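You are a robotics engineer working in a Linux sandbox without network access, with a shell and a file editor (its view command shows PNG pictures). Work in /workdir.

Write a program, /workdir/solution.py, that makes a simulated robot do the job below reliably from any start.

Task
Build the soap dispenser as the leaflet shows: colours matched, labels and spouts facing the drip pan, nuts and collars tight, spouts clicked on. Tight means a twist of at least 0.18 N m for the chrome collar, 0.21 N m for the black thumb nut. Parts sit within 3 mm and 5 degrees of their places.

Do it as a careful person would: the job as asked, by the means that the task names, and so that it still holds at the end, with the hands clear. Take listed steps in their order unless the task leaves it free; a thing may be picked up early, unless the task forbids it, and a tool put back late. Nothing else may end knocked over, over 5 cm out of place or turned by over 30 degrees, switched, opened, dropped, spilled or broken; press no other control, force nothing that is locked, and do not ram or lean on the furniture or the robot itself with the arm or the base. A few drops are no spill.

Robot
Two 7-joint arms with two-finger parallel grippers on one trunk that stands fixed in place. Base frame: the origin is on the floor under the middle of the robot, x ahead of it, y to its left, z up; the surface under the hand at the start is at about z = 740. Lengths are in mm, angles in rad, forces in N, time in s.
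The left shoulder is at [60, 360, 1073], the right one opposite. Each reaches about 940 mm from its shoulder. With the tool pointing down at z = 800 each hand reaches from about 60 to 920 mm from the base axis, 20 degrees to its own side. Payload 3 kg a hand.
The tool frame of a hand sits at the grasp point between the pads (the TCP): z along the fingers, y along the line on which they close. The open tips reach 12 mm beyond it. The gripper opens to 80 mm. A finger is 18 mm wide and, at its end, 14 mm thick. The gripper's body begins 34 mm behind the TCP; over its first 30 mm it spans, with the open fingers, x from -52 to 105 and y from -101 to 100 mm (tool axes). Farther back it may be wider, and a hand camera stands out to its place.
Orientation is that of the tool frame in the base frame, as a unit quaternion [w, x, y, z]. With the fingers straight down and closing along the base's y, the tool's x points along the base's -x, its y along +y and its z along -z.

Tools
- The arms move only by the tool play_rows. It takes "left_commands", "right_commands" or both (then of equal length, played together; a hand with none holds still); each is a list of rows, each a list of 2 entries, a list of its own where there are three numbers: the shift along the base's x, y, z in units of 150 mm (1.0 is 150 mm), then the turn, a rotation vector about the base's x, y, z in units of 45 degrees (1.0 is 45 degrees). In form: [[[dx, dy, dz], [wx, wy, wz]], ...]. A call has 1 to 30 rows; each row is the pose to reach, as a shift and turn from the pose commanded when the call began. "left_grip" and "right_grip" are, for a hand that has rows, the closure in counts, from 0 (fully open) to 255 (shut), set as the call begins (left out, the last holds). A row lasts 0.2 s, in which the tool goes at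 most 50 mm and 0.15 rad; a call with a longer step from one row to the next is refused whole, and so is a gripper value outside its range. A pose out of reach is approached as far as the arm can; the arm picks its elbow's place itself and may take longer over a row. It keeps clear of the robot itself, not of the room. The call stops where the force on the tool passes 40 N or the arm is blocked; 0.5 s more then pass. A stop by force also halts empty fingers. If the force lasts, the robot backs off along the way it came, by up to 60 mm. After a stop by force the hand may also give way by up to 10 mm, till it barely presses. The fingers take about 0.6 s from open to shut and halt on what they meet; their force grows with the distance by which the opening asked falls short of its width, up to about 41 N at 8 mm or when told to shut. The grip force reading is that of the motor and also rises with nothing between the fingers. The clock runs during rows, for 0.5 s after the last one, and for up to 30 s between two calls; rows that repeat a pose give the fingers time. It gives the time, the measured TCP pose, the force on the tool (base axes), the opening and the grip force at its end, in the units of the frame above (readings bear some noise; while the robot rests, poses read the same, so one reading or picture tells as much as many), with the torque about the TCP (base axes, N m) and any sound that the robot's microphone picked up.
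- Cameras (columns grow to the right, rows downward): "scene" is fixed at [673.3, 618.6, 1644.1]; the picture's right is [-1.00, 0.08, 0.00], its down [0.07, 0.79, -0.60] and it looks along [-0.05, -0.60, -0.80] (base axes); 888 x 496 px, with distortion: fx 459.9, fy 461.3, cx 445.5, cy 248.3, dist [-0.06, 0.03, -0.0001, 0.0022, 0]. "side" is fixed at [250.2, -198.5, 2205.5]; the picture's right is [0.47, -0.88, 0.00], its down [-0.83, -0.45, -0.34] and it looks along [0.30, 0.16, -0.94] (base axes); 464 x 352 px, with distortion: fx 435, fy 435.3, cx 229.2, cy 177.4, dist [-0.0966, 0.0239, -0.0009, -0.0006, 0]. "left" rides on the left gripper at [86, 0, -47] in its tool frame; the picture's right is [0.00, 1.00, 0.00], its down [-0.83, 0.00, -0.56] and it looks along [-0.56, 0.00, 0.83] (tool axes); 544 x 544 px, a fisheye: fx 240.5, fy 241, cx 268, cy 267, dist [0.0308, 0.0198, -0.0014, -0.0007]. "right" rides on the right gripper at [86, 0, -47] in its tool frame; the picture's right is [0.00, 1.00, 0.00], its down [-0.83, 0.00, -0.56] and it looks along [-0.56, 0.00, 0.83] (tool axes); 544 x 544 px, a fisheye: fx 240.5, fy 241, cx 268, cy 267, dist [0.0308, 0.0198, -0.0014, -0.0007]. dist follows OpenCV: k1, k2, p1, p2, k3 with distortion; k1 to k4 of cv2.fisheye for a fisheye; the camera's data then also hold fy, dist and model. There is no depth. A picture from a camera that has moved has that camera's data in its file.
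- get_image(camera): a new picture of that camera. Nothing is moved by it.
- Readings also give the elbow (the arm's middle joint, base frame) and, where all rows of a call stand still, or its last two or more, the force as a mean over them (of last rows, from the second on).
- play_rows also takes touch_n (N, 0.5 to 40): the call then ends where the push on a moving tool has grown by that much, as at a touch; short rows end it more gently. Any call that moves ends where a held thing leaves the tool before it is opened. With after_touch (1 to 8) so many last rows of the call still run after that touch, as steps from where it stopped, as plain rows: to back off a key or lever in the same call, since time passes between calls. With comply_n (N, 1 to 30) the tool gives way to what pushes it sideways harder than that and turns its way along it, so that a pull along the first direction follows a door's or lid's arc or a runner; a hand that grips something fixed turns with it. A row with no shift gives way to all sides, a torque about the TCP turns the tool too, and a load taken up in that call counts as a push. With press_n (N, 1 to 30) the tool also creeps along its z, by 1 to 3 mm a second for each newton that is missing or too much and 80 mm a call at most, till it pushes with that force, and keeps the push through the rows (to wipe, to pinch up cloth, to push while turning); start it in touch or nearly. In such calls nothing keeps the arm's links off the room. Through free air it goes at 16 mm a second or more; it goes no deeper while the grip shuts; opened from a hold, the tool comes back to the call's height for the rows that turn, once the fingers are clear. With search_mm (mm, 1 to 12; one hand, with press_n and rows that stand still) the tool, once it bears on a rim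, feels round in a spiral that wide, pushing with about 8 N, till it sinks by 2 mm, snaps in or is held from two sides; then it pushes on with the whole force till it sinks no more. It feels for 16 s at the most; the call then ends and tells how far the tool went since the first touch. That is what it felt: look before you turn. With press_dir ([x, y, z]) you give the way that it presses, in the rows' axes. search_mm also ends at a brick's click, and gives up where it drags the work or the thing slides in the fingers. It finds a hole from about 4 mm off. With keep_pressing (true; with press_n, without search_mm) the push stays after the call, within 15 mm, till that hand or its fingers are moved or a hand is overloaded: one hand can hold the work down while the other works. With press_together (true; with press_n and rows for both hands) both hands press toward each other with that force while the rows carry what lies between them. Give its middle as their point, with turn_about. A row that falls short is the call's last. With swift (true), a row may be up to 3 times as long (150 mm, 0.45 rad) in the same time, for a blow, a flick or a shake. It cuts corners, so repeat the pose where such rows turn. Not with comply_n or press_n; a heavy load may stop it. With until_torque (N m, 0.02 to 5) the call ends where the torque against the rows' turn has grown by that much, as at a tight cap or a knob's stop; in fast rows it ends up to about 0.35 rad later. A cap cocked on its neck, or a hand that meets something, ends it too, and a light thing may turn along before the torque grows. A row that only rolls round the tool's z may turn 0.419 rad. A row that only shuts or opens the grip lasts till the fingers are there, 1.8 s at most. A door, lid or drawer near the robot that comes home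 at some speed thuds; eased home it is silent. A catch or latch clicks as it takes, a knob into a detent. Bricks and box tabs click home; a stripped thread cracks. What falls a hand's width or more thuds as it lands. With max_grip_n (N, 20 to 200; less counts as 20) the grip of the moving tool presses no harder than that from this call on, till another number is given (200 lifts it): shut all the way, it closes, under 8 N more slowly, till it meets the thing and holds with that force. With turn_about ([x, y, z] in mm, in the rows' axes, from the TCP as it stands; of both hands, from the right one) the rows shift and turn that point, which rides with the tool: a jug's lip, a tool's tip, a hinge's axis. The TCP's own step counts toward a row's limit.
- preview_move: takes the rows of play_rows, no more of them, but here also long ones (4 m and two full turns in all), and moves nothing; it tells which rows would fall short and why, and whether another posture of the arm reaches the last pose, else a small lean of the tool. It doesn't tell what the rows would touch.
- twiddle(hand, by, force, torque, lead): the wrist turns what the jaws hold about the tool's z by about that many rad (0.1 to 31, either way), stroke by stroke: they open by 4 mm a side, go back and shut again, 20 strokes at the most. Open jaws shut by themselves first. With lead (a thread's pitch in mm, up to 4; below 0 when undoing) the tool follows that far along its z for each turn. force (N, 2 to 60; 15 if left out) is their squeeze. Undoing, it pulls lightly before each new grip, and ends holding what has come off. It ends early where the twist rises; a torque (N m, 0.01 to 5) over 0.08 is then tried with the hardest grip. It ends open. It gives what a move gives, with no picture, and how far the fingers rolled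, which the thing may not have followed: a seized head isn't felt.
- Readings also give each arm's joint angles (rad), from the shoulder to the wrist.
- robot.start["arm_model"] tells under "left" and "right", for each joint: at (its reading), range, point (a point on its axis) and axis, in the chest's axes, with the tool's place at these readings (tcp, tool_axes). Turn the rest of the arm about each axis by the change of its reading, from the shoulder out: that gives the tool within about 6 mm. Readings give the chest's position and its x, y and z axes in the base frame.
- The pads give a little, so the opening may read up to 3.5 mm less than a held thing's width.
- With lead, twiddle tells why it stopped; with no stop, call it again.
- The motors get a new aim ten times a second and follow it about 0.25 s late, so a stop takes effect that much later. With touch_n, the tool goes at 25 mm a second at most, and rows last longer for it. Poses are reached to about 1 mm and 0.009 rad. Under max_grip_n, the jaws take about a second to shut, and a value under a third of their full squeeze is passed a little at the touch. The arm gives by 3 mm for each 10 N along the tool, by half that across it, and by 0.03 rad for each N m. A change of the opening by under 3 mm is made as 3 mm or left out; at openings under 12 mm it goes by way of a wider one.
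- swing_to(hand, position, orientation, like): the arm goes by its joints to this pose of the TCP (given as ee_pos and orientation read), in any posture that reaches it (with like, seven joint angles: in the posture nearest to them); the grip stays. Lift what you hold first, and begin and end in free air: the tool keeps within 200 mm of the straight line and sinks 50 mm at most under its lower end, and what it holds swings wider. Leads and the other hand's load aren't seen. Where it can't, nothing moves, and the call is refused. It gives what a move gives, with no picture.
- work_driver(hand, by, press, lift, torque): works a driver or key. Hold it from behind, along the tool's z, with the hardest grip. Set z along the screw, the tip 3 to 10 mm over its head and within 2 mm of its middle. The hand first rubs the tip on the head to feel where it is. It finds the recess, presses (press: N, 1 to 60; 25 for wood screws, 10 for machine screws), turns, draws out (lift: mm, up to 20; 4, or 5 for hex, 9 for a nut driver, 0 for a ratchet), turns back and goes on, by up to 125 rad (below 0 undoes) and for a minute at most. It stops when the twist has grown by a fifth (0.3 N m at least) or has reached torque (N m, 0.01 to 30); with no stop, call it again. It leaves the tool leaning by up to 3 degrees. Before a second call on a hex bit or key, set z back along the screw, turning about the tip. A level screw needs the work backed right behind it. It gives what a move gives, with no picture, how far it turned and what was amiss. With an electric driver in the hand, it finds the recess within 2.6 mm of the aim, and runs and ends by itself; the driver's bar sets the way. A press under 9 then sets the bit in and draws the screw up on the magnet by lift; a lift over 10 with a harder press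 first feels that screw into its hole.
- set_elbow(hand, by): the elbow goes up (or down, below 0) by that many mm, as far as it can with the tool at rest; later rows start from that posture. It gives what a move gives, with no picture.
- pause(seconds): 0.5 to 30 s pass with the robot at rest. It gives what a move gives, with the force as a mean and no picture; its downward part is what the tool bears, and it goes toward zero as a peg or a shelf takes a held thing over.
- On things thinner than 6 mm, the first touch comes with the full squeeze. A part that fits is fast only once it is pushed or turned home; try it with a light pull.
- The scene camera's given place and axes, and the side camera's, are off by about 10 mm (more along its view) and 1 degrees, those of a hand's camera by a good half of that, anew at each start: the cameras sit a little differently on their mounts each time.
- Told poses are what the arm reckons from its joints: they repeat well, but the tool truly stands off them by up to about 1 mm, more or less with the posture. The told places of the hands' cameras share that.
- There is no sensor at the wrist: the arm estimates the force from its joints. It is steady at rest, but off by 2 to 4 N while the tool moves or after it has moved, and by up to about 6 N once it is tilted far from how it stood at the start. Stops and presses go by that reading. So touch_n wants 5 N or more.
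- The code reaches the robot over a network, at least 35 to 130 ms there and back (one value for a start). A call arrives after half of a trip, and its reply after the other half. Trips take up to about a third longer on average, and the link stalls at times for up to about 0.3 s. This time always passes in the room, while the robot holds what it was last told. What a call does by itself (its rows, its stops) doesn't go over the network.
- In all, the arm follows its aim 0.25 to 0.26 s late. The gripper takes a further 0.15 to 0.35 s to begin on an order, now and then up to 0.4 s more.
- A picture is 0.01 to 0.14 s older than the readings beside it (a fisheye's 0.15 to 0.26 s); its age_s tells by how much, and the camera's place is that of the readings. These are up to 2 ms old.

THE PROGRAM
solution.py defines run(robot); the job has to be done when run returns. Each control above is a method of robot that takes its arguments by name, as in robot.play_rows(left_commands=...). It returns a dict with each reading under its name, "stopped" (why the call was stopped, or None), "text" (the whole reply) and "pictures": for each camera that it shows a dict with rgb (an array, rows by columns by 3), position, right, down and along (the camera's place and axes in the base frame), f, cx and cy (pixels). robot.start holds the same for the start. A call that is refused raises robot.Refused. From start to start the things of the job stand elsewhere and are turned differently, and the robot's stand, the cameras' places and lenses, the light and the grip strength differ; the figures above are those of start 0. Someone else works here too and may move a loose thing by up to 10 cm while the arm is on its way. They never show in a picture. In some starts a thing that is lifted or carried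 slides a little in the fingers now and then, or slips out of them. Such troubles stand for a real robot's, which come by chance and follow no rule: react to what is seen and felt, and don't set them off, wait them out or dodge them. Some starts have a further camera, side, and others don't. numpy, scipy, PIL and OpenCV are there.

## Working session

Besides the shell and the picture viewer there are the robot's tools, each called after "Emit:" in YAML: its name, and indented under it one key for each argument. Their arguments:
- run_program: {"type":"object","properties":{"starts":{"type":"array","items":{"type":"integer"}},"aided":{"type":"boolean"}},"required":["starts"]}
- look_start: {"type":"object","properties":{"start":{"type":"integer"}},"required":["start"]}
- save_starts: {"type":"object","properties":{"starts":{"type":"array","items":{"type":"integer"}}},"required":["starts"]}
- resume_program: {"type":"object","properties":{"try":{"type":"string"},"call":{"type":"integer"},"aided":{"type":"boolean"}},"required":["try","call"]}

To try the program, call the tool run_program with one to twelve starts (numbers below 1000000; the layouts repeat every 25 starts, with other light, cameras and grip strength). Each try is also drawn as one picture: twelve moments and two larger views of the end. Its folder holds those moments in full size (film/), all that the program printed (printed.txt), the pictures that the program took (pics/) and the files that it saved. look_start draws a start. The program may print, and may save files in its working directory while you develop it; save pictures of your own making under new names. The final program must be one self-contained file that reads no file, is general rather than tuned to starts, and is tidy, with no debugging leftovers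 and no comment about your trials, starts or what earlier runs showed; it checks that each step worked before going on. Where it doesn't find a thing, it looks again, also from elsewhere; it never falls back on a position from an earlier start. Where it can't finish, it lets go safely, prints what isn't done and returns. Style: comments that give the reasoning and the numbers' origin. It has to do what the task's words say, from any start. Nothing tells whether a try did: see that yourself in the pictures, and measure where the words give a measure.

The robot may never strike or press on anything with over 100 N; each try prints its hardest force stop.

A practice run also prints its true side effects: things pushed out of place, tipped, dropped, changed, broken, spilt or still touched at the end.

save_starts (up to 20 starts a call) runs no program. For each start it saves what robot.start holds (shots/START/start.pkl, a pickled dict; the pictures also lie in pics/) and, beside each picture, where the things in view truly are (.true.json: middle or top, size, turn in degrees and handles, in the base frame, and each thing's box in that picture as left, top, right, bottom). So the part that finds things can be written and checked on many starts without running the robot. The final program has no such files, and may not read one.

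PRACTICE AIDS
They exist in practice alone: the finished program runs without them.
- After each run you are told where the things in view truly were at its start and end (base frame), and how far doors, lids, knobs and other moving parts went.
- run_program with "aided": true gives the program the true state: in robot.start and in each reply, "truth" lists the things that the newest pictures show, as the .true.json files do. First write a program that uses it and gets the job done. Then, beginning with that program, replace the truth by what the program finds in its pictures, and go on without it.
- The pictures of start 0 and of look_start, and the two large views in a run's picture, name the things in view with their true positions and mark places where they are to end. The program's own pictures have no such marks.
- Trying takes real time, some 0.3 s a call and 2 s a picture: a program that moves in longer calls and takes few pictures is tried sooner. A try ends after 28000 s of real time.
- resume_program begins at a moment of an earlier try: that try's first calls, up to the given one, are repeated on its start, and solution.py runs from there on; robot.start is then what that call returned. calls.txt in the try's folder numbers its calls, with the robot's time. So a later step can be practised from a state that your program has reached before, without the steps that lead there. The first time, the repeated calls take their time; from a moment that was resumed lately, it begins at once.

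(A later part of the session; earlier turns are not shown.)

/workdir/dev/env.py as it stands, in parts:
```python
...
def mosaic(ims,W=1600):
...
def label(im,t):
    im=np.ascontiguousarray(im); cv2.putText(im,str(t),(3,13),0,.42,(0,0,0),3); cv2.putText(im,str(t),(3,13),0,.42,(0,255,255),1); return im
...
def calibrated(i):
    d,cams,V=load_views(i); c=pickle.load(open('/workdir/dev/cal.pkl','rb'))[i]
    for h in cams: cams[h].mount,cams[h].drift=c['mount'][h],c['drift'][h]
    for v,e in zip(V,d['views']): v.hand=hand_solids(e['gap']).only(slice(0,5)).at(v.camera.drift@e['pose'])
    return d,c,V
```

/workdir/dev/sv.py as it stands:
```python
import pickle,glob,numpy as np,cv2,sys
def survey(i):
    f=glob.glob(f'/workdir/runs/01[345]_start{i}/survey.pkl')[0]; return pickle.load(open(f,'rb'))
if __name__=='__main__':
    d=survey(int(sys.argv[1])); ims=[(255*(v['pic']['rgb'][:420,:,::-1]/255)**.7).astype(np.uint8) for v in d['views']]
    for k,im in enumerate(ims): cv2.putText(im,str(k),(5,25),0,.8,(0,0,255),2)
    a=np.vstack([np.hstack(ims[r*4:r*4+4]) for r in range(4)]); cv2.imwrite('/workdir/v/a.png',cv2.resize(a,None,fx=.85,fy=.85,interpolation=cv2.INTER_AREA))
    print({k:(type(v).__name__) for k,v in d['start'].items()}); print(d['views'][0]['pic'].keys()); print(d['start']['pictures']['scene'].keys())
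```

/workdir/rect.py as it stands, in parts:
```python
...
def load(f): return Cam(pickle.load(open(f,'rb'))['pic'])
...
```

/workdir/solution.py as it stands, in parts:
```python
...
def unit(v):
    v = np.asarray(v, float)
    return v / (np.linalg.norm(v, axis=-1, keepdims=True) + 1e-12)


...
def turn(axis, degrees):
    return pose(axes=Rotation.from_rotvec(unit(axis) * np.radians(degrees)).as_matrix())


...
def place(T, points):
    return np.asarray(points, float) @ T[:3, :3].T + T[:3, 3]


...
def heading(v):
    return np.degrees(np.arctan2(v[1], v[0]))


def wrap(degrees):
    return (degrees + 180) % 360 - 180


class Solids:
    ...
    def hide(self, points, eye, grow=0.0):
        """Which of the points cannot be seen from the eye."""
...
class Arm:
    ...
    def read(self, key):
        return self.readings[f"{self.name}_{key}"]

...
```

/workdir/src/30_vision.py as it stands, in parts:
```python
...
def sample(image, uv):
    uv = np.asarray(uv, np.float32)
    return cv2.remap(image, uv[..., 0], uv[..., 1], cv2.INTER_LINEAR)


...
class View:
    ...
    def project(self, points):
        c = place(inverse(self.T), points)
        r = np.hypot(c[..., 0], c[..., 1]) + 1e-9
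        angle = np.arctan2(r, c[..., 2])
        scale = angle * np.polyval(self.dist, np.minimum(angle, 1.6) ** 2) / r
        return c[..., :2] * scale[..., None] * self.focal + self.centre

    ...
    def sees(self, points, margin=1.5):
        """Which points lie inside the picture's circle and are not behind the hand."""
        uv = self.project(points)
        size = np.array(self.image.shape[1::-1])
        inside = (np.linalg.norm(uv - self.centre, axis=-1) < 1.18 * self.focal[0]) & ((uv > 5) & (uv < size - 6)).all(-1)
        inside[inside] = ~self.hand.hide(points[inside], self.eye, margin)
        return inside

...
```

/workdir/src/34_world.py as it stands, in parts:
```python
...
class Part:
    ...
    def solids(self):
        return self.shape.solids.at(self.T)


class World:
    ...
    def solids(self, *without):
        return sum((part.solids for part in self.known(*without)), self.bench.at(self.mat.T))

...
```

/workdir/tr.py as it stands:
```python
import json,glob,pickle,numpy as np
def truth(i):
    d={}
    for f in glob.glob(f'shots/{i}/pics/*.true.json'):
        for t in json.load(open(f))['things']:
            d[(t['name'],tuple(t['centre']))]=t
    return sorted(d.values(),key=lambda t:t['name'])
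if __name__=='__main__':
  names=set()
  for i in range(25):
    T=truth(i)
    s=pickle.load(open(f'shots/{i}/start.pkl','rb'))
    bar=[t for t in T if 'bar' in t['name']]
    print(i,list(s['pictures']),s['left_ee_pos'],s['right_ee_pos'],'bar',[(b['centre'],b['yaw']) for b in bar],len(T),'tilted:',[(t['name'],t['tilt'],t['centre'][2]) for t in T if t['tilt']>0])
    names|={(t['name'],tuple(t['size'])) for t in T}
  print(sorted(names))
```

```bash
cd /workdir && for r in 004 005 006 008; do echo == $r; cut -c1-190 runs/${r}_start0/printed.txt | grep -v "^\[\]" | head -50; done; ls runs/00[4568]*/
```

```text
== 004
base 0 [735. -60. 938.] 11
base 1 [648. -60. 907.] 192
base 2 [717. -88. 903.] 95
base 3 [ 750. -103.  903.] 70
base 4 [717. -32. 903.] 72
base 5 [740. -17. 903.] 44
skip base -48.155640623865
base 6 [758. -60. 856.] 79
skip base -89.21441959696142
skip base -30.97108712300144
base 7 [ 780. -185.  912.] 116
pump 8 [ 860. -345.  937.] 4
pump 9 [ 830. -345.  913.] 128
pump 10 [ 808. -345.  878.] 166
r 11 [ 745. -280.  815.] 60
r 12 [ 708. -280.  821.] 211
r 13 [ 702. -449.  815.] 102
r 14 [ 665. -449.  821.] 252
r 15 [ 674. -451.  822.] 189
r 16 [ 611. -377.  793.] 177
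r 17 [ 575. -377.  805.] 343
r 18 [ 572. -376.  805.] 237
r 19 [653. -60. 812.] 73
r 20 [606. -60. 817.] 234
r 21 [623. -65. 819.] 184
l 22 [784. 220. 951.] 26
l 23 [757. 227. 909.] 162
l 24 [813. 310. 884.] 148
l 25 [785. 208. 944.] 62
l 26 [665. 215. 809.] 91
l 27 [627. 215. 815.] 275
l 28 [628. 213. 822.] 226
l 29 [638. 357. 788.] 150
l 30 [606. 357. 802.] 313
l 31 [640. 327. 810.] 223
l 32 [688. 170. 812.] 148
== 005
gap80 r [ 639.5 -479.6  860. ] d [-0.5  0.4  0. ] F [0.6, -0.1, 2.3] M [-0.02, -0.22, -0.01] gap 80.0 0.0 {'t': 5.0}
gap55 r [ 639.5 -479.6  860.1] d [-0.5  0.4  0.1] F [0.6, -0.1, 2.2] M [-0.02, -0.22, -0.02] gap 55.0 0.1 {'t': 6.5}
gap30 r [ 639.5 -479.6  860.1] d [-0.5  0.4  0.1] F [0.7, -0.1, 2.3] M [-0.04, -0.2, -0.01] gap 30.1 0.2 {'t': 8.2}
gap8 r [ 639.5 -479.6  860.1] d [-0.5  0.4  0.1] F [0.6, 0.0, 2.2] M [-0.02, -0.21, -0.01] gap 8.0 0.1 {'t': 9.9}
gap0 r [ 639.5 -479.6  860.1] d [-0.5  0.4  0.1] F [0.7, 0.0, 2.3] M [-0.03, -0.22, 0.0] gap 0.0 32.0 {'t': 11.6}
gap80 l [639.4 419.7 860.1] d [-0.6 -0.3  0.1] F [-2.6, 0.4, 0.0] M [0.17, -0.44, 0.1] gap 80.0 0.1 {'t': 16.6}
gap55 l [639.4 419.7 860.1] d [-0.6 -0.3  0.1] F [-2.5, 0.4, 0.1] M [0.18, -0.43, 0.09] gap 55.0 0.1 {'t': 18.4}
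gap30 l [639.4 419.7 860.1] d [-0.6 -0.3  0.1] F [-2.5, 0.4, 0.0] M [0.17, -0.42, 0.11] gap 30.1 0.0 {'t': 20.1}
gap8 l [639.4 419.7 860.1] d [-0.6 -0.3  0.1] F [-2.6, 0.3, 0.0] M [0.19, -0.44, 0.1] gap 8.0 0.1 {'t': 22.0}
gap0 l [639.4 419.7 860.1] d [-0.6 -0.3  0.1] F [-2.5, 0.3, 0.0] M [0.18, -0.43, 0.09] gap 0.0 32.1 {'t': 23.7}
at pan r [601.  -59.3 765.9] d [0.  0.2 0.9] F [-0.5, 0.4, 1.9] M [0.11, -0.09, -0.05] gap 17.6 0.0 {'t': 30.0}
shut r [600.8 -59.9 765.1] d [-0.2 -0.4  0.1] F [-0.5, -0.3, 1.8] M [0.12, -0.1, -0.02] gap 1.9 41.2 {'t': 31.2}
lift r [600.5 -59.7 804.8] d [-0.5 -0.2 -0.2] F [-1.2, 0.5, -0.2] M [-0.19, -0.18, -0.07] gap 1.9 40.8 {'t': 32.4}
   truth [('white drip pan', [623.0, -60.0, 795.0], -90.0, 0)]
over r [690.9 -60.1 794.9] d [-0.1 -0.4 -0.1] F [-1.1, 0.8, 1.8] M [-0.06, -0.13, 0.02] gap 1.9 40.8 {'t': 34.1}
   truth [('white drip pan', [713.0, -60.0, 785.0], -90.0, 0)]
down r [691.4 -59.4 777.1] d [0.4 0.3 8.1] F [-0.1, 1.1, 3.0] M [-0.06, -0.03, -0.01] gap 1.9 41.3 {'stopped': "stopped in row 12 (right hand): the force on the tool changed by as much as wa
open r [691.4 -59.3 777.1] d [0.  0.1 0. ] F [-0.3, 0.9, 2.8] M [-0.08, -0.03, 0.0] gap 17.9 0.1 {'t': 38.4}
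   truth [('white drip pan', [714.0, -60.0, 767.0], -90.0, 0)]
at grid r [ 673.6 -448.5  769. ] d [-0.3  0.   0. ] F [-0.9, -0.2, 1.3] M [0.12, -0.2, -0.09] gap 21.1 0.1 {'t': 45.0}
shut r [ 673.4 -448.7  768.4] d [-0.5 -0.2 -0.6] F [-0.9, 0.1, 1.5] M [0.1, -0.19, -0.11] gap 3.2 40.6 {'t': 46.2}
lift r [ 673.  -448.5  808.4] d [-0.9  0.  -0.6] F [-0.1, -0.2, 0.5] M [-0.03, 0.04, 0.0] gap 3.2 40.6 {'t': 47.5}
   truth [('steel grid', [673.0, -449.0, 798.0], -89.0, 0)]
over r [712.1 -59.8 801.2] d [-0.9 -0.1 -0.8] F [-1.2, -0.7, 0.4] M [0.11, -0.13, -0.01] gap 3.2 41.1 {'t': 52.1}
   truth [('steel grid', [713.0, -60.0, 791.0], -90.0, 0)]
down r [712.9 -59.5 784.2] d [-0.1  0.2 12.2] F [-0.4, 1.5, 2.1] M [-0.13, -0.08, 0.03] gap 3.2 41.0 {'stopped': "stopped in row 12 (right hand): the force on the tool changed by as much as 
open r [712.9 -59.7 784.1] d [ 0.  -0.2 -0.1] F [0.2, 0.9, 2.4] M [-0.09, -0.04, 0.01] gap 14.1 0.1 {'t': 56.4}
   truth [('white drip pan', [713.0, -60.0, 827.0], -90.0, 0), ('steel grid', [712.0, -60.0, 834.0], -90.0, 0), ('green flask', [791.0, 227.0, 803.0], -114.0, 0), ('green name tile', [628.0,
at tile l [628.3 286.1 782.3] d [0.5 0.3 0.3] F [-2.6, 0.9, -0.7] M [0.13, -0.27, -0.04] gap 20.5 0.0 {'t': 66.1}
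shut l [628.3 286.  782.2] d [0.5 0.2 0.2] F [-2.7, 1.1, -0.9] M [0.1, -0.27, -0.02] gap 2.9 40.5 {'t': 67.2}
lift l [627.6 286.  831.9] d [-0.2  0.2 -0.1] F [-1.7, 0.6, -1.9] M [0.11, -0.32, -0.07] gap 2.6 41.1 {'t': 68.6}
   truth [('green name tile', [627.0, 285.0, 812.0], -90.0, 0), ('orange name tile', [628.0, 145.0, 762.0], -90.0, 0), ('purple name tile', [628.0, 215.0, 762.0], -90.0, 0)]
over l [747.9  13.  808.6] d [-0.1  0.4  0.6] F [-0.8, 1.7, -0.3] M [0.04, -0.14, 0.02] gap 2.6 41.0 {'t': 73.4}
   truth [('green name tile', [748.0, 12.0, 788.0], -90.0, 0), ('orange name tile', [628.0, 145.0, 762.0], -90.0, 0), ('purple name tile', [628.0, 215.0, 762.0], -90.0, 0)]
down l [748.3  13.2 794.4] d [0.3 0.6 8.4] F [-1.6, 1.6, 0.7] M [0.16, -0.4, -0.03] gap 2.6 40.9 {'stopped': "stopped in row 10 (left hand): the force on the tool changed by as much as was a
open l [748.3  13.1 794.3] d [ 0.  -0.1 -0.1] F [-1.8, 1.7, 0.2] M [0.17, -0.41, -0.05] gap 11.8 0.0 {'t': 77.4}
   truth [('green name tile', [748.0, 12.0, 774.0], -90.0, 0), ('orange name tile', [628.0, 145.0, 762.0], -90.0, 0), ('purple name tile', [628.0, 215.0, 762.0], -90.0, 0)]
at tile l [627.4 145.  782. ] d [-0.4 -0.8  0. ] F [-2.6, -0.2, 1.2] M [0.23, -0.3, 0.02] gap 19.8 0.0 {'t': 82.4}
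shut l [627.3 145.1 781.8] d [-0.5 -0.7 -0.2] F [-2.5, -0.3, 0.9] M [0.21, -0.32, 0.01] gap 2.9 40.9 {'t': 83.6}
lift l [627.1 145.5 831.9] d [-0.7 -0.3 -0.1] F [-2.9, 0.6, -1.0] M [0.2, -0.36, -0.09] gap 2.9 40.9 {'t': 85.0}
   truth [('green name tile', [748.0, 12.0, 774.0], -90.0, 0), ('orange name tile', [627.0, 146.0, 812.0], -90.0, 1), ('purple name tile', [628.0, 215.0, 762.0], -90.0, 0)]
over l [747.5 -59.7 807.4] d [-0.5 -0.3 -0.6] F [-2.2, -0.1, -1.1] M [0.0, -0.33, 0.12] gap 2.9 41.3 {'t': 89.4}
   truth [('green name tile', [748.0, 12.0, 774.0], -90.0, 0), ('orange name tile', [748.0, -60.0, 788.0], -90.0, 1), ('purple name tile', [628.0, 215.0, 762.0], -90.0, 0)]
down l [748.  -59.8 794.1] d [ 0.  -0.4  8.1] F [-1.8, 0.3, -2.0] M [0.19, -0.31, 0.12] gap 2.9 41.4 {'stopped': "stopped in row 10 (left hand): the force on the tool changed by as much as w
open l [748.  -59.9 794.2] d [ 0.  -0.1  0.1] F [-1.9, 0.3, -2.2] M [0.08, -0.32, 0.12] gap 12.2 0.0 {'t': 93.8}
   truth [('green name tile', [748.0, 12.0, 774.0], -90.0, 0), ('orange name tile', [748.0, -60.0, 774.0], -90.0, 0), ('purple name tile', [628.0, 215.0, 762.0], -90.0, 0)]
at tile l [627.7 215.4 782.6] d [-0.1 -0.4  0.6] F [-2.3, -0.3, -0.5] M [0.05, -0.4, 0.1] gap 19.8 0.0 {'t': 101.3}
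shut l [627.8 215.4 782.5] d [ 0.  -0.4  0.5] F [-2.2, -0.3, -0.5] M [0.05, -0.4, 0.08] gap 2.9 40.9 {'t': 102.5}
lift l [627.6 216.1 832.7] d [-0.2  0.3  0.7] F [-1.7, 1.5, 0.1] M [0.12, -0.21, -0.17] gap 2.9 41.3 {'t': 103.9}
   truth [('green name tile', [748.0, 12.0, 774.0], -90.0, 0), ('orange name tile', [748.0, -60.0, 774.0], -90.0, 0), ('purple name tile', [628.0, 216.0, 812.0], -90.0, 1)]
== 006
at l [790.9 227.7 853.8] d [-0.1 -0.1 -0.2] F [-1.6, -0.1, -1.1] M [0.21, -0.29, -0.16] gap 45.1 0.0 {'t': '5.5'}
shut l [791.  227.7 853.8] d [ 0.  -0.1 -0.2] F [-1.4, 0.2, -0.6] M [0.23, -0.28, -0.18] gap 23.0 41.1 {'t': '7.2'}
lift l [790.5 228.2 978.1] d [-0.5  0.4 -0.9] F [-1.1, 2.3, -0.3] M [0.01, -0.1, -0.13] gap 23.0 41.0 {'t': '8.8'}
   truth [('green flask', [790.0, 227.0, 928.0], -113.0, 0), ('green name tile', [628.0, 285.0, 762.0], -90.0, 0), ('green spout', [576.0, -377.0, 749.0], -104.0, 90)]
over l [782.9  12.8 889.8] d [-0.1  0.2 -0.2] F [-1.3, 1.6, 0.6] M [0.12, -0.15, -0.11] gap 23.0 40.4 {'t': '12.7'}
   truth [('green flask', [783.0, 12.0, 840.0], -90.0, 1), ('green name tile', [628.0, 285.0, 762.0], -90.0, 0), ('green spout', [576.0, -377.0, 749.0], -104.0, 90)]
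down l [783.1  12.7 865.8] d [0.1 0.1 5.8] F [-1.6, 1.5, 1.6] M [0.07, -0.23, -0.01] gap 23.0 41.3 {'stopped': 'stopped in row 10 (left hand): the force on the tool changed by as muc', 't': 
open l [783.1  12.7 865.7] d [ 0.   0.  -0.1] F [-1.5, 1.6, 1.1] M [0.04, -0.22, -0.01] gap 45.1 0.1 {'t': '16.8'}
   truth [('green flask', [783.0, 12.0, 815.0], -90.0, 0), ('green name tile', [628.0, 285.0, 762.0], -90.0, 0), ('green spout', [576.0, -377.0, 749.0], -104.0, 90)]
at l [853.2 295.9 853.8] d [ 0.2  0.1 -0.2] F [0.1, 1.0, 1.3] M [0.14, -0.08, -0.09] gap 45.1 0.1 {'t': '21.5'}
shut l [853.1 295.9 853.6] d [ 0.1  0.1 -0.4] F [0.0, 0.9, 0.6] M [0.19, -0.16, -0.1] gap 23.0 41.1 {'t': '23.2'}
lift l [852.8 296.1 979. ] d [-0.2  0.3  0. ] F [-1.3, 0.6, -0.3] M [0.1, -0.24, -0.04] gap 23.0 41.7 {'t': '24.9'}
   truth [('orange flask', [853.0, 295.0, 929.0], -90.0, 0), ('orange name tile', [628.0, 145.0, 762.0], -90.0, 0), ('orange spout', [717.0, -270.0, 759.0], -57.0, 0)]
over l [782.7 -59.3 890. ] d [-0.3  0.1  0. ] F [-0.5, 2.1, -3.0] M [0.12, -0.12, -0.27] gap 23.0 41.1 {'t': '29.6'}
   truth [('orange flask', [782.0, -60.0, 840.0], -90.0, 0), ('orange name tile', [628.0, 145.0, 762.0], -90.0, 0), ('orange spout', [717.0, -270.0, 759.0], -57.0, 0)]
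down l [782.9 -59.5 865.5] d [-0.1 -0.1  5.5] F [-0.9, 3.5, 0.1] M [-0.11, -0.29, -0.11] gap 23.0 41.0 {'stopped': 'stopped in row 10 (left hand): the force on the tool changed by as muc', '
open l [783.  -59.5 865.4] d [ 0.1  0.  -0.1] F [-0.9, 3.6, -0.2] M [-0.13, -0.28, -0.13] gap 45.1 0.1 {'t': '33.5'}
   truth [('orange flask', [783.0, -60.0, 815.0], -90.0, 0), ('orange name tile', [628.0, 145.0, 762.0], -90.0, 0), ('orange spout', [717.0, -270.0, 759.0], -57.0, 0)]
at l [785.1 142.  852.5] d [0.1 0.2 0.5] F [-0.4, 1.4, 0.7] M [0.05, -0.07, -0.15] gap 45.1 0.1 {'t': '37.5'}
shut l [784.9 142.  851.9] d [-0.1  0.2 -0.1] F [-0.3, 1.5, 0.3] M [0.04, -0.09, -0.15] gap 23.0 41.3 {'t': '38.7'}
lift l [784.7 142.3 977.2] d [-0.3  0.5  0.2] F [-1.8, 0.1, -0.5] M [0.16, -0.17, 0.0] gap 23.0 40.8 {'t': '40.3'}
   truth [('purple flask', [785.0, 142.0, 929.0], 82.0, 0), ('purple name tile', [628.0, 215.0, 762.0], -90.0, 0)]
over l [610.1 -59.6 876. ] d [0.1 0.4 0. ] F [-2.1, 2.5, 0.4] M [-0.02, -0.35, -0.05] gap 23.0 41.1 {'t': '47.8'}
   truth [('purple flask', [610.0, -59.0, 828.0], -89.0, 0), ('purple name tile', [628.0, 215.0, 762.0], -90.0, 0)]
down l [610.4 -59.9 865.8] d [ 0.4  0.1 19.8] F [-0.2, 1.0, 0.7] M [0.08, 0.03, 0.09] gap 23.0 40.7 {'stopped': 'stopped in row 6 (left hand): the force on the tool changed by as much', 't':
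open l [610.4 -59.9 865.8] d [0. 0. 0.] F [-0.3, 0.8, 0.1] M [0.09, 0.02, 0.09] gap 45.1 0.0 {'t': '50.9'}
   truth [('purple flask', [669.0, -57.0, 785.0], -92.0, 92), ('purple name tile', [628.0, 215.0, 762.0], -90.0, 0)]
at r [610.  -59.8 852.4] d [0.  0.2 0.4] F [-1.1, 0.6, 1.0] M [-0.05, -0.05, -0.05] gap 45.1 0.0 {'t': '62.8'}
shut r [609.9 -59.8 852.3] d [-0.1  0.2  0.3] F [-1.1, 0.5, 1.0] M [-0.04, -0.06, -0.04] gap 0.0 30.3 {'t': '64.8'}
lift r [609.5 -59.7 976.8] d [-0.5  0.3 -0.2] F [-1.6, 0.8, 0.8] M [-0.02, -0.07, 0.02] gap 0.0 29.3 {'t': '66.4'}
   truth [('purple flask', [669.0, -57.0, 785.0], -92.0, 92), ('purple name tile', [628.0, 215.0, 762.0], -90.0, 0)]
over r [ 782.5 -131.5  888.1] d [-0.5  0.1  0.1] F [-0.3, 1.1, 1.8] M [-0.03, -0.18, -0.03] gap 0.0 29.8 {'t': '70.5'}
   truth [('purple flask', [669.0, -57.0, 785.0], -92.0, 92), ('purple name tile', [628.0, 215.0, 762.0], -90.0, 0)]
down r [ 782.5 -131.5  858.5] d [-0.5  0.1  0.5] F [-0.4, 0.5, 1.4] M [-0.1, -0.16, 0.02] gap 0.0 29.9 {'t': '73.2'}
open r [ 782.5 -131.5  858.5] d [-0.5  0.1  0.5] F [-0.4, 0.5, 1.4] M [-0.1, -0.16, 0.02] gap 44.5 0.1 {'t': '74.6'}
   truth [('purple flask', [669.0, -57.0, 785.0], -92.0, 92), ('purple name tile', [628.0, 215.0, 762.0], -90.0, 0)]
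wall 150.8213562965393
at bar r [870.2 -97.3 778.4] d [ 0.2 -0.6 13.3] F [-2.8, 2.6, 20.2] M [-0.41, 1.71, -0.31] gap 61.8 0.1 {'t': '84.0'}
shut r [870.  -97.4 778.4] d [ 0.  -0.7 13.3] F [-4.6, 2.0, 2.1] M [-0.29, -0.04, -0.33] gap 0.0 0.0 {'stopped': 'stopped in row 1 (right hand): the force on the tool passed its limit ', 't'
   truth [('steel locking bar', [891.0, -59.0, 762.0], -81.0, 3)]
lift r [870.6 -97.7 808.5] d [ 0.6 -0.3  0.1] F [-3.5, 2.0, 0.4] M [-0.31, -0.26, -0.29] gap 0.0 0.2 {'t': '87.5', 'stops so far': '1, the hardest at 40 N'}
   truth [('steel locking bar', [892.0, -59.0, 760.0], -82.0, 25)]
wait r [870.6 -97.7 808.4] d [ 0.6 -0.3  0. ] F [-3.5, 2.0, 0.3] M [-0.32, -0.25, -0.26] gap 0.0 0.0 {'t': '99.0', 'stops so far': '1, the hardest at 40 N'}
   truth [('steel locking bar', [892.0, -59.0, 760.0], -82.0, 25)]
lift r [870.6 -98.  908.2] d [ 0.6 -0.6 -0.2] F [-2.3, 3.4, -0.9] M [-0.29, -0.16, -0.21] gap 0.0 0.0 {'t': '101.3', 'stops so far': '1, the hardest at 40 N'}
over r [782.8 -97.9 908.1] d [ 0.8 -0.5 -0.3] F [-1.1, 3.6, 0.4] M [-0.53, 0.05, -0.17] gap 0.0 0.1 {'t': '103.5', 'stops so far': '1, the hardest at 40 N'}
   truth [('steel locking bar', [892.0, -59.0, 760.0], -82.0, 25)]
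wall 195.17196226119995
== 008
pan r [600.7 -59.6 764.6] d [-0.3 -0.2 -0.4] F [-0.1, -0.3, 2.9] M [0.11, -0.08, 0.07] gap 1.9 41.2 {'t': '7.4'}
 r [691.2 -59.7 781.3] d [ 0.2 -0.3  6.3] F [-1.0, -0.2, 2.3] M [0.0, -0.23, -0.07] gap 1.9 40.8 {'stopped': 'stopped in row 3 (right hand): the force on the tool changed by as muc', 't': '1
bar r [866.7 -95.1 771.1] d [-0.6  0.3 -0.1] F [-5.1, 0.2, 2.5] M [0.28, -0.06, 0.14] gap 44.5 41.2 {'t': '23.1'}
down r [604.4 -95.8 762.4] d [ 0.1 -0.4  9.2] F [-1.2, -0.2, 0.6] M [-0.04, 0.06, 0.0] gap 44.5 41.3 {'stopped': 'stopped in row 4 (right hand): the force on the tool changed by as muc', 't'
   truth [('steel locking bar', [609.0, -60.0, 750.0], -90.0, 0)]
shut l [791.2 227.5 854. ] d [ 0.2 -0.3  0. ] F [-0.9, 2.0, -0.7] M [0.01, -0.12, -0.08] gap 23.0 40.9 {'t': '41.5'}
down l [782.7  12.6 865.9] d [-0.3  0.   4.9] F [0.9, 1.8, 0.8] M [0.08, 0.04, -0.01] gap 23.0 41.1 {'stopped': 'stopped in row 3 (left hand): the force on the tool changed by as much', 't':
shut l [853.5 296.  854.1] d [0.5 0.2 0.1] F [-0.4, 0.6, 1.3] M [0.11, -0.03, -0.08] gap 23.0 40.9 {'t': '57.8'}
down l [783.5 -59.1 866.1] d [0.5 0.3 5.1] F [-1.0, 1.7, 1.2] M [0.01, -0.17, -0.02] gap 23.0 40.8 {'stopped': 'stopped in row 3 (left hand): the force on the tool changed by as much', 't': 
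shut l [784.7 141.8 852.1] d [-0.3  0.   0.1] F [-1.5, 1.6, -0.9] M [0.03, -0.3, 0.0] gap 23.4 40.9 {'t': '74.6'}
down l [656.3 -60.1 852. ] d [ 0.3 -0.1  5. ] F [0.0, 1.7, -0.1] M [0.12, 0.0, 0.05] gap 23.4 40.8 {'stopped': 'stopped in row 3 (left hand): the force on the tool changed by as much', 't': 
shut r [655.9 -59.4 852.4] d [-0.1  0.6  0.4] F [-1.8, 1.9, 0.0] M [-0.18, -0.19, -0.01] gap 23.4 41.1 {'t': '100.2'}
down r [ 783.1 -131.1  864.4] d [0.1 0.5 5.4] F [0.3, -0.1, 1.5] M [-0.01, 0.13, 0.08] gap 23.4 40.5 {'stopped': 'stopped in row 3 (right hand): the force on the tool changed by as muc', 't'
   truth [('green flask', [783.0, 12.0, 815.0], -90.0, 0), ('orange flask', [783.0, -60.0, 815.0], -90.0, 0), ('purple flask', [783.0, -132.0, 815.0], -89.0, 0)]
at bar r [607.3 -95.3 760.3] d [-0.7  0.1 -0.3] F [0.0, 0.7, 1.5] M [0.01, -0.01, 0.04] gap 55.4 0.1 {'t': '116.7'}
shut r [607.5 -95.8 760.3] d [-0.5 -0.4 -0.3] F [0.7, 0.9, 2.5] M [-0.22, 0.07, 0.03] gap 41.3 41.2 {'t': '118.5'}
   truth [('steel locking bar', [608.0, -60.0, 751.0], -90.0, 0)]
lift r [607.6 -95.6 895.3] d [-0.4 -0.2 -0.3] F [-0.4, 1.7, -0.8] M [-0.26, 0.02, 0.0] gap 41.3 40.6 {'t': '120.6'}
   truth [('steel locking bar', [608.0, -60.0, 886.0], -90.0, 0)]
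over r [782.3 -95.2 887.4] d [-0.7  0.2 -0.2] F [-1.1, 0.1, -0.3] M [0.0, -0.06, 0.0] gap 41.3 40.1 {'t': '123.7'}
   truth [('steel locking bar', [783.0, -60.0, 878.0], -90.0, 0)]
down r [782.5 -95.4 862.8] d [-0.5  0.   5.2] F [0.3, -0.3, 2.4] M [-0.06, 0.12, 0.08] gap 41.3 40.9 {'stopped': 'stopped in row 15 (right hand): the force on the tool changed by as mu', 't'
   truth [('steel locking bar', [783.0, -60.0, 853.0], -90.0, 0)]
wall 225.31434869766235
runs/004_start0/:
base00_r.pkl
base01_r.pkl
base02_r.pkl
base03_r.pkl
base04_r.pkl
base05_r.pkl
base06_r.pkl
base07_r.pkl
calls.txt
film
film.png
hand-90.pkl
hand0.pkl
hand45.pkl
hand90.pkl
l22_l.pkl
l23_l.pkl
l24_l.pkl
l25_l.pkl
l26_l.pkl
l27_l.pkl
l28_l.pkl
l29_l.pkl
l30_l.pkl
l31_l.pkl
l32_l.pkl
pics
printed.txt
pump08_r.pkl
pump09_r.pkl
pump10_r.pkl
r11_r.pkl
r12_r.pkl
r13_r.pkl
r14_r.pkl
r15_r.pkl
r16_r.pkl
r17_r.pkl
r18_r.pkl
r19_r.pkl
r20_r.pkl
r21_r.pkl
solution.py

runs/005_start0/:
calls.txt
film
film.png
fing_0_l.pkl
fing_0_r.pkl
fing_30_l.pkl
fing_30_r.pkl
fing_55_l.pkl
fing_55_r.pkl
fing_80_l.pkl
fing_80_r.pkl
fing_8_l.pkl
fing_8_r.pkl
grid_held.pkl
grid_over.pkl
grid_set.pkl
pan_held.pkl
pan_over.pkl
pan_set.pkl
pics
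printed.txt
solution.py
tile_held146.pkl
tile_held216.pkl
tile_held286.pkl
tile_over146.pkl
tile_over216.pkl
tile_over286.pkl
tile_set146.pkl
tile_set216.pkl
tile_set286.pkl

runs/006_start0/:
bar0.pkl
bar1.pkl
bar2.pkl
bar3.pkl
bar4.pkl
bar5.pkl
calls.txt
film
film.png
green_held.pkl
green_over.pkl
green_set.pkl
orange_held.pkl
orange_over.pkl
orange_set.pkl
pics
printed.txt
purple_held.pkl
purple_over.pkl
purple_set.pkl
solution.py

runs/008_start0/:
bar_down.pkl
bar_grip.pkl
bar_held.pkl
bar_over.pkl
bar_staged.pkl
calls.txt
film
film.png
flasks.pkl
pics
printed.txt
solution.py
```

```bash
cd /workdir && df -h . | tail -1; cat dev/s3.py | head -8; grep -n "roll" runs/012_start0/solution.py | head; cat > dev/k1.py <<'EOF'
exec(open('/workdir/dev/env.py').read())
from tr import truth
def world(i):
    d,c,V=calibrated(i); w=World(); w.mat.T=c['mat']
    for p,T in zip(w.parts,pickle.load(open(f'dev/w{i}.pkl','rb'))): p.T=T
    return w,V
ims=[]
for i in map(int,sys.argv[1:]):
    w,V=world(i); out=[]
    for p in w.flasks+w.tiles:
        fl=p in w.flasks
        pts=np.array([(-24.5,y,z) for y in np.linspace(-10,10,7) for z in np.linspace(38,71,9)]) if fl else np.array([(-2.3,y,z) for y in np.linspace(-18,18,25) for z in np.linspace(11,24,8)])
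        vals=[]
        for k in range(p.kind.looks):
            T=p.T@turn(Z,360*k/p.kind.looks); P=place(T,pts); s=0;W=0; best=(0,None)
            for v in V:
                to=v.eye-P.mean(0); cos=-T[:3,0]@unit(to)
                if cos<.25: continue
                vis=v.sees(P)&~w.solids(p).hide(P,v.eye,3); wt=vis*cos*(200/np.linalg.norm(to))**2
                s+=wt@(sample(v.tones[p.tone],v.project(P)[None])[0]/255); W+=wt.sum()
                if wt.sum()>best[0]: best=(wt.sum(),v)
            vals.append('%.2f(%.2f)'%(s/(W+1e-9),W/len(P)))
            if best[1] and len(sys.argv)<5:
                A,B=np.meshgrid(np.arange(90 if fl else 28,0,-.7 if fl else -.4),np.arange(24,-24,-.7 if fl else -.4),indexing='ij'); ims.append(label(np.clip(sample(best[1].image,best[1].project(place(T,np.stack([0*A+pts[0,0],B,A],-1)))),0,255).astype(np.uint8)[...,::-1],k))
        t=[t for t in truth(i) if t['name'].startswith(p.tone) and 'flask' in t['name']]
        if fl: out.append('%s k%s %s'%(p.tone[0],round(wrap(t[0]['yaw']+90-heading(p.T[:3,0]))/90)%4 if t else '?',' '.join(vals)))
        elif len(sys.argv)<5: out.append(' '.join(vals))
    print(i,' | '.join(out))
if ims: cv2.imwrite('v/a.png',mosaic(ims,1500))
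EOF
python dev/k1.py 0 7 13; python dev/k1.py 1 2 3 4 5 6 8 9 10 11 12 14 15 16 17 18 19 20 21 22 23 24 | sed 's/0\././g'
```

```text
/dev/vda        252G  2.7G   79G   4% /
exec(open('/workdir/dev/env.py').read())
def world(i):
    d,c,V=calibrated(i); w=World(); w.mat.T=c['mat']
    for p,T in zip(w.parts,pickle.load(open(f'dev/w{i}.pkl','rb'))): p.T=T
    return w,V
def raw(v,p,size):
    uv=v.project(place(p.T,p.kind.skin)); lo=np.maximum(uv.min(0)-6,0).astype(int); hi=(uv.max(0)+6).astype(int); im=(255*np.clip(v.image[lo[1]:hi[1],lo[0]:hi[0],::-1]/255,0,1)**.7).astype(np.uint8); s=size/max(hi-lo); return cv2.resize(im,None,fx=s,fy=s,interpolation=cv2.INTER_CUBIC)
if __name__=='__main__':
243:def P(p,yaw=0,tilt=0,roll=0): return shift(p)@turn(Z,yaw)@turn(X,roll)@turn(Y,-tilt)@DOWN
278:def roll(A,h,ang,step=.4,lead=0,hold=0,tag='roll',**kw):
303:        A.go(h,gap=44); roll(A,h,-(A.last[h+'_joint angles'][6]+3.0),.41,tag='back'); A.pic(h,f'col_{k}')
306:            M=roll(A,h,2.2,.3,2.0,until_torque=.3)
309:    for k in range(8): roll(A,h,.04,tag='inc')
0 g k3 0.95(0.78) 0.00(0.00) 1.00(0.18) 0.11(0.61) | o k0 0.08(1.09) 1.00(0.76) 0.00(0.00) 0.00(0.00) | p k1 0.95(1.08) 0.00(0.00) 1.00(0.35) 0.98(1.95) | 0.00(0.00) 0.88(0.64) | 0.00(0.00) 0.99(0.61) | 0.00(0.00) 0.92(0.71)
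7 g k1 0.95(1.98) 0.08(0.15) 1.00(0.21) 1.00(0.54) | o k0 0.95(0.17) 0.00(0.00) 0.00(0.00) 1.00(2.20) | p k3 0.98(1.83) 0.98(0.35) 0.00(0.00) 0.05(0.81) | 0.00(0.00) 0.96(0.69) | 0.00(0.00) 0.98(0.60) | 0.00(0.00) 0.95(0.76)
13 g k3 1.00(2.00) 0.80(0.25) 0.00(0.00) 0.11(0.72) | o k3 1.00(1.68) 1.00(0.19) 0.00(0.00) 0.08(0.45) | p k0 0.06(0.82) 0.00(0.00) 0.00(0.00) 1.00(0.66) | 0.00(0.00) 0.95(0.64) | 0.00(0.00) 0.98(0.64) | 0.00(0.00) 0.96(0.71)
1 g k3 .98(.37) .00(.00) 1.00(.24) .12(1.47) | o k3 1.00(.35) 1.00(1.25) .96(.08) .00(.00) | p k0 .06(2.03) .96(.34) .00(.00) 1.00(.57)
2 g k2 .99(1.63) 1.00(.12) .00(.00) 1.00(.74) | o k2 1.00(1.83) .00(.00) .00(.00) .99(.39) | p k0 .09(1.05) 1.00(.26) .00(.00) .00(.00)
3 g k1 1.00(1.55) .03(.03) .00(.00) 1.00(.48) | o k2 1.00(1.42) 1.00(.23) .00(.00) 1.00(.14) | p k3 .99(.37) .00(.00) 1.00(.10) .13(1.30)
4 g k3 .97(.65) .00(.00) .98(.36) .12(1.76) | o k3 1.00(1.69) .00(.00) .00(.00) .05(.78) | p k3 1.00(.94) .83(.03) .00(.00) .07(.70)
5 g k3 1.00(1.34) .99(.04) .00(.00) .11(.52) | o k0 .12(1.26) 1.00(.85) 1.00(.41) 1.00(.33) | p k0 .07(1.93) .88(.70) .00(.00) .98(.39)
6 g k3 .00(.00) 1.00(1.18) .99(.30) .00(.00) | o k3 1.00(1.51) .98(.76) .00(.00) .00(.00) | p k2 1.00(1.06) .80(.10) .01(.13) .97(1.47)
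8 g k0 .11(1.44) .47(.42) .00(.00) 1.00(.22) | o k3 .85(.77) .00(.00) .00(.00) .06(1.36) | p k0 .08(1.97) .91(.72) .00(.00) .96(.18)
9 g k1 1.00(1.73) .16(.36) 1.00(.56) 1.00(.15) | o k0 .08(1.50) 1.00(1.27) .00(.00) .00(.00) | p k0 .05(1.86) .95(.68) .00(.00) 1.00(.40)
10 g k3 1.00(1.63) .97(.44) 1.00(.30) .09(.25) | o k3 1.00(1.54) .98(.78) .00(.00) .00(.00) | p k3 .99(1.82) .99(.14) .00(.00) .08(.96)
11 g k0 .03(.95) .76(.76) .00(.00) 1.00(.23) | o k3 .99(1.23) 1.00(.98) .00(.00) .06(.42) | p k2 .93(2.02) .89(.31) .00(.00) .99(.59)
12 g k0 .11(1.68) 1.00(.94) .00(.00) 1.00(.24) | o k0 .09(1.48) .77(.69) .00(.00) .00(.00) | p k1 1.00(1.19) .00(.00) .00(.00) 1.00(.51)
14 g k0 .03(.11) 1.00(1.23) 1.00(.25) .00(.00) | o k3 1.00(1.57) .71(.01) .00(.00) .09(.52) | p k3 .98(1.88) .98(.43) .00(.00) .06(.88)
15 g k2 1.00(1.73) 1.00(.42) .16(.57) 1.00(.19) | o k0 .05(.48) 1.00(1.82) .00(.00) .00(.00) | p k3 .99(1.78) 1.00(.35) .00(.00) .07(.63)
16 g k0 .13(1.40) .99(1.08) .00(.00) 1.00(.50) | o k1 .97(.24) .05(1.37) .00(.00) .00(.00) | p k1 1.00(1.66) .01(.09) .00(.00) .99(.28)
17 g k1 1.00(1.22) .12(.44) 1.00(.34) 1.00(.26) | o k1 1.00(1.02) .09(.21) .00(.00) .00(.00) | p k2 .64(.16) .00(.00) .07(.32) 1.00(1.65)
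18 g k1 .99(1.43) .04(.57) .00(.00) 1.00(.47) | o k3 1.00(1.22) 1.00(.64) .00(.00) .00(.00) | p k1 .98(1.38) .03(.04) .00(.00) .99(1.18)
19 g k1 1.00(.32) .09(.58) 1.00(.24) 1.00(.24) | o k2 .99(.68) 1.00(1.47) .07(.26) 1.00(.61) | p k0 .13(1.35) 1.00(.10) 1.00(.19) .93(1.65)
20 g k0 .12(1.82) .53(.51) .00(.00) 1.00(.26) | o k2 .99(1.63) 1.00(.17) .00(.00) .99(.33) | p k0 .07(1.78) .92(.77) .00(.00) .99(.19)
21 g k0 .15(1.49) .67(.12) .00(.00) 1.00(.51) | o k0 .07(1.54) 1.00(1.13) .00(.00) .00(.00) | p k2 1.00(.50) .00(.00) .00(.00) 1.00(.62)
22 g k0 .13(1.68) .30(.52) .00(.00) 1.00(.26) | o k3 1.00(2.05) 1.00(.30) .00(.00) .09(.27) | p k0 .09(1.74) .97(.75) .00(.00) 1.00(.19)
23 g k0 .12(1.62) .99(.84) .00(.00) 1.00(.24) | o k3 1.00(1.25) .00(.00) .00(.00) .06(.79) | p k1 1.00(1.00) .01(.22) .00(.00) 1.00(.20)
24 g k1 .99(.49) .14(1.06) 1.00(.21) 1.00(.24) | o k3 1.00(1.17) .00(.00) .00(.00) .08(1.49) | p k3 1.00(1.91) .99(.40) .00(.00) .06(.85)
```

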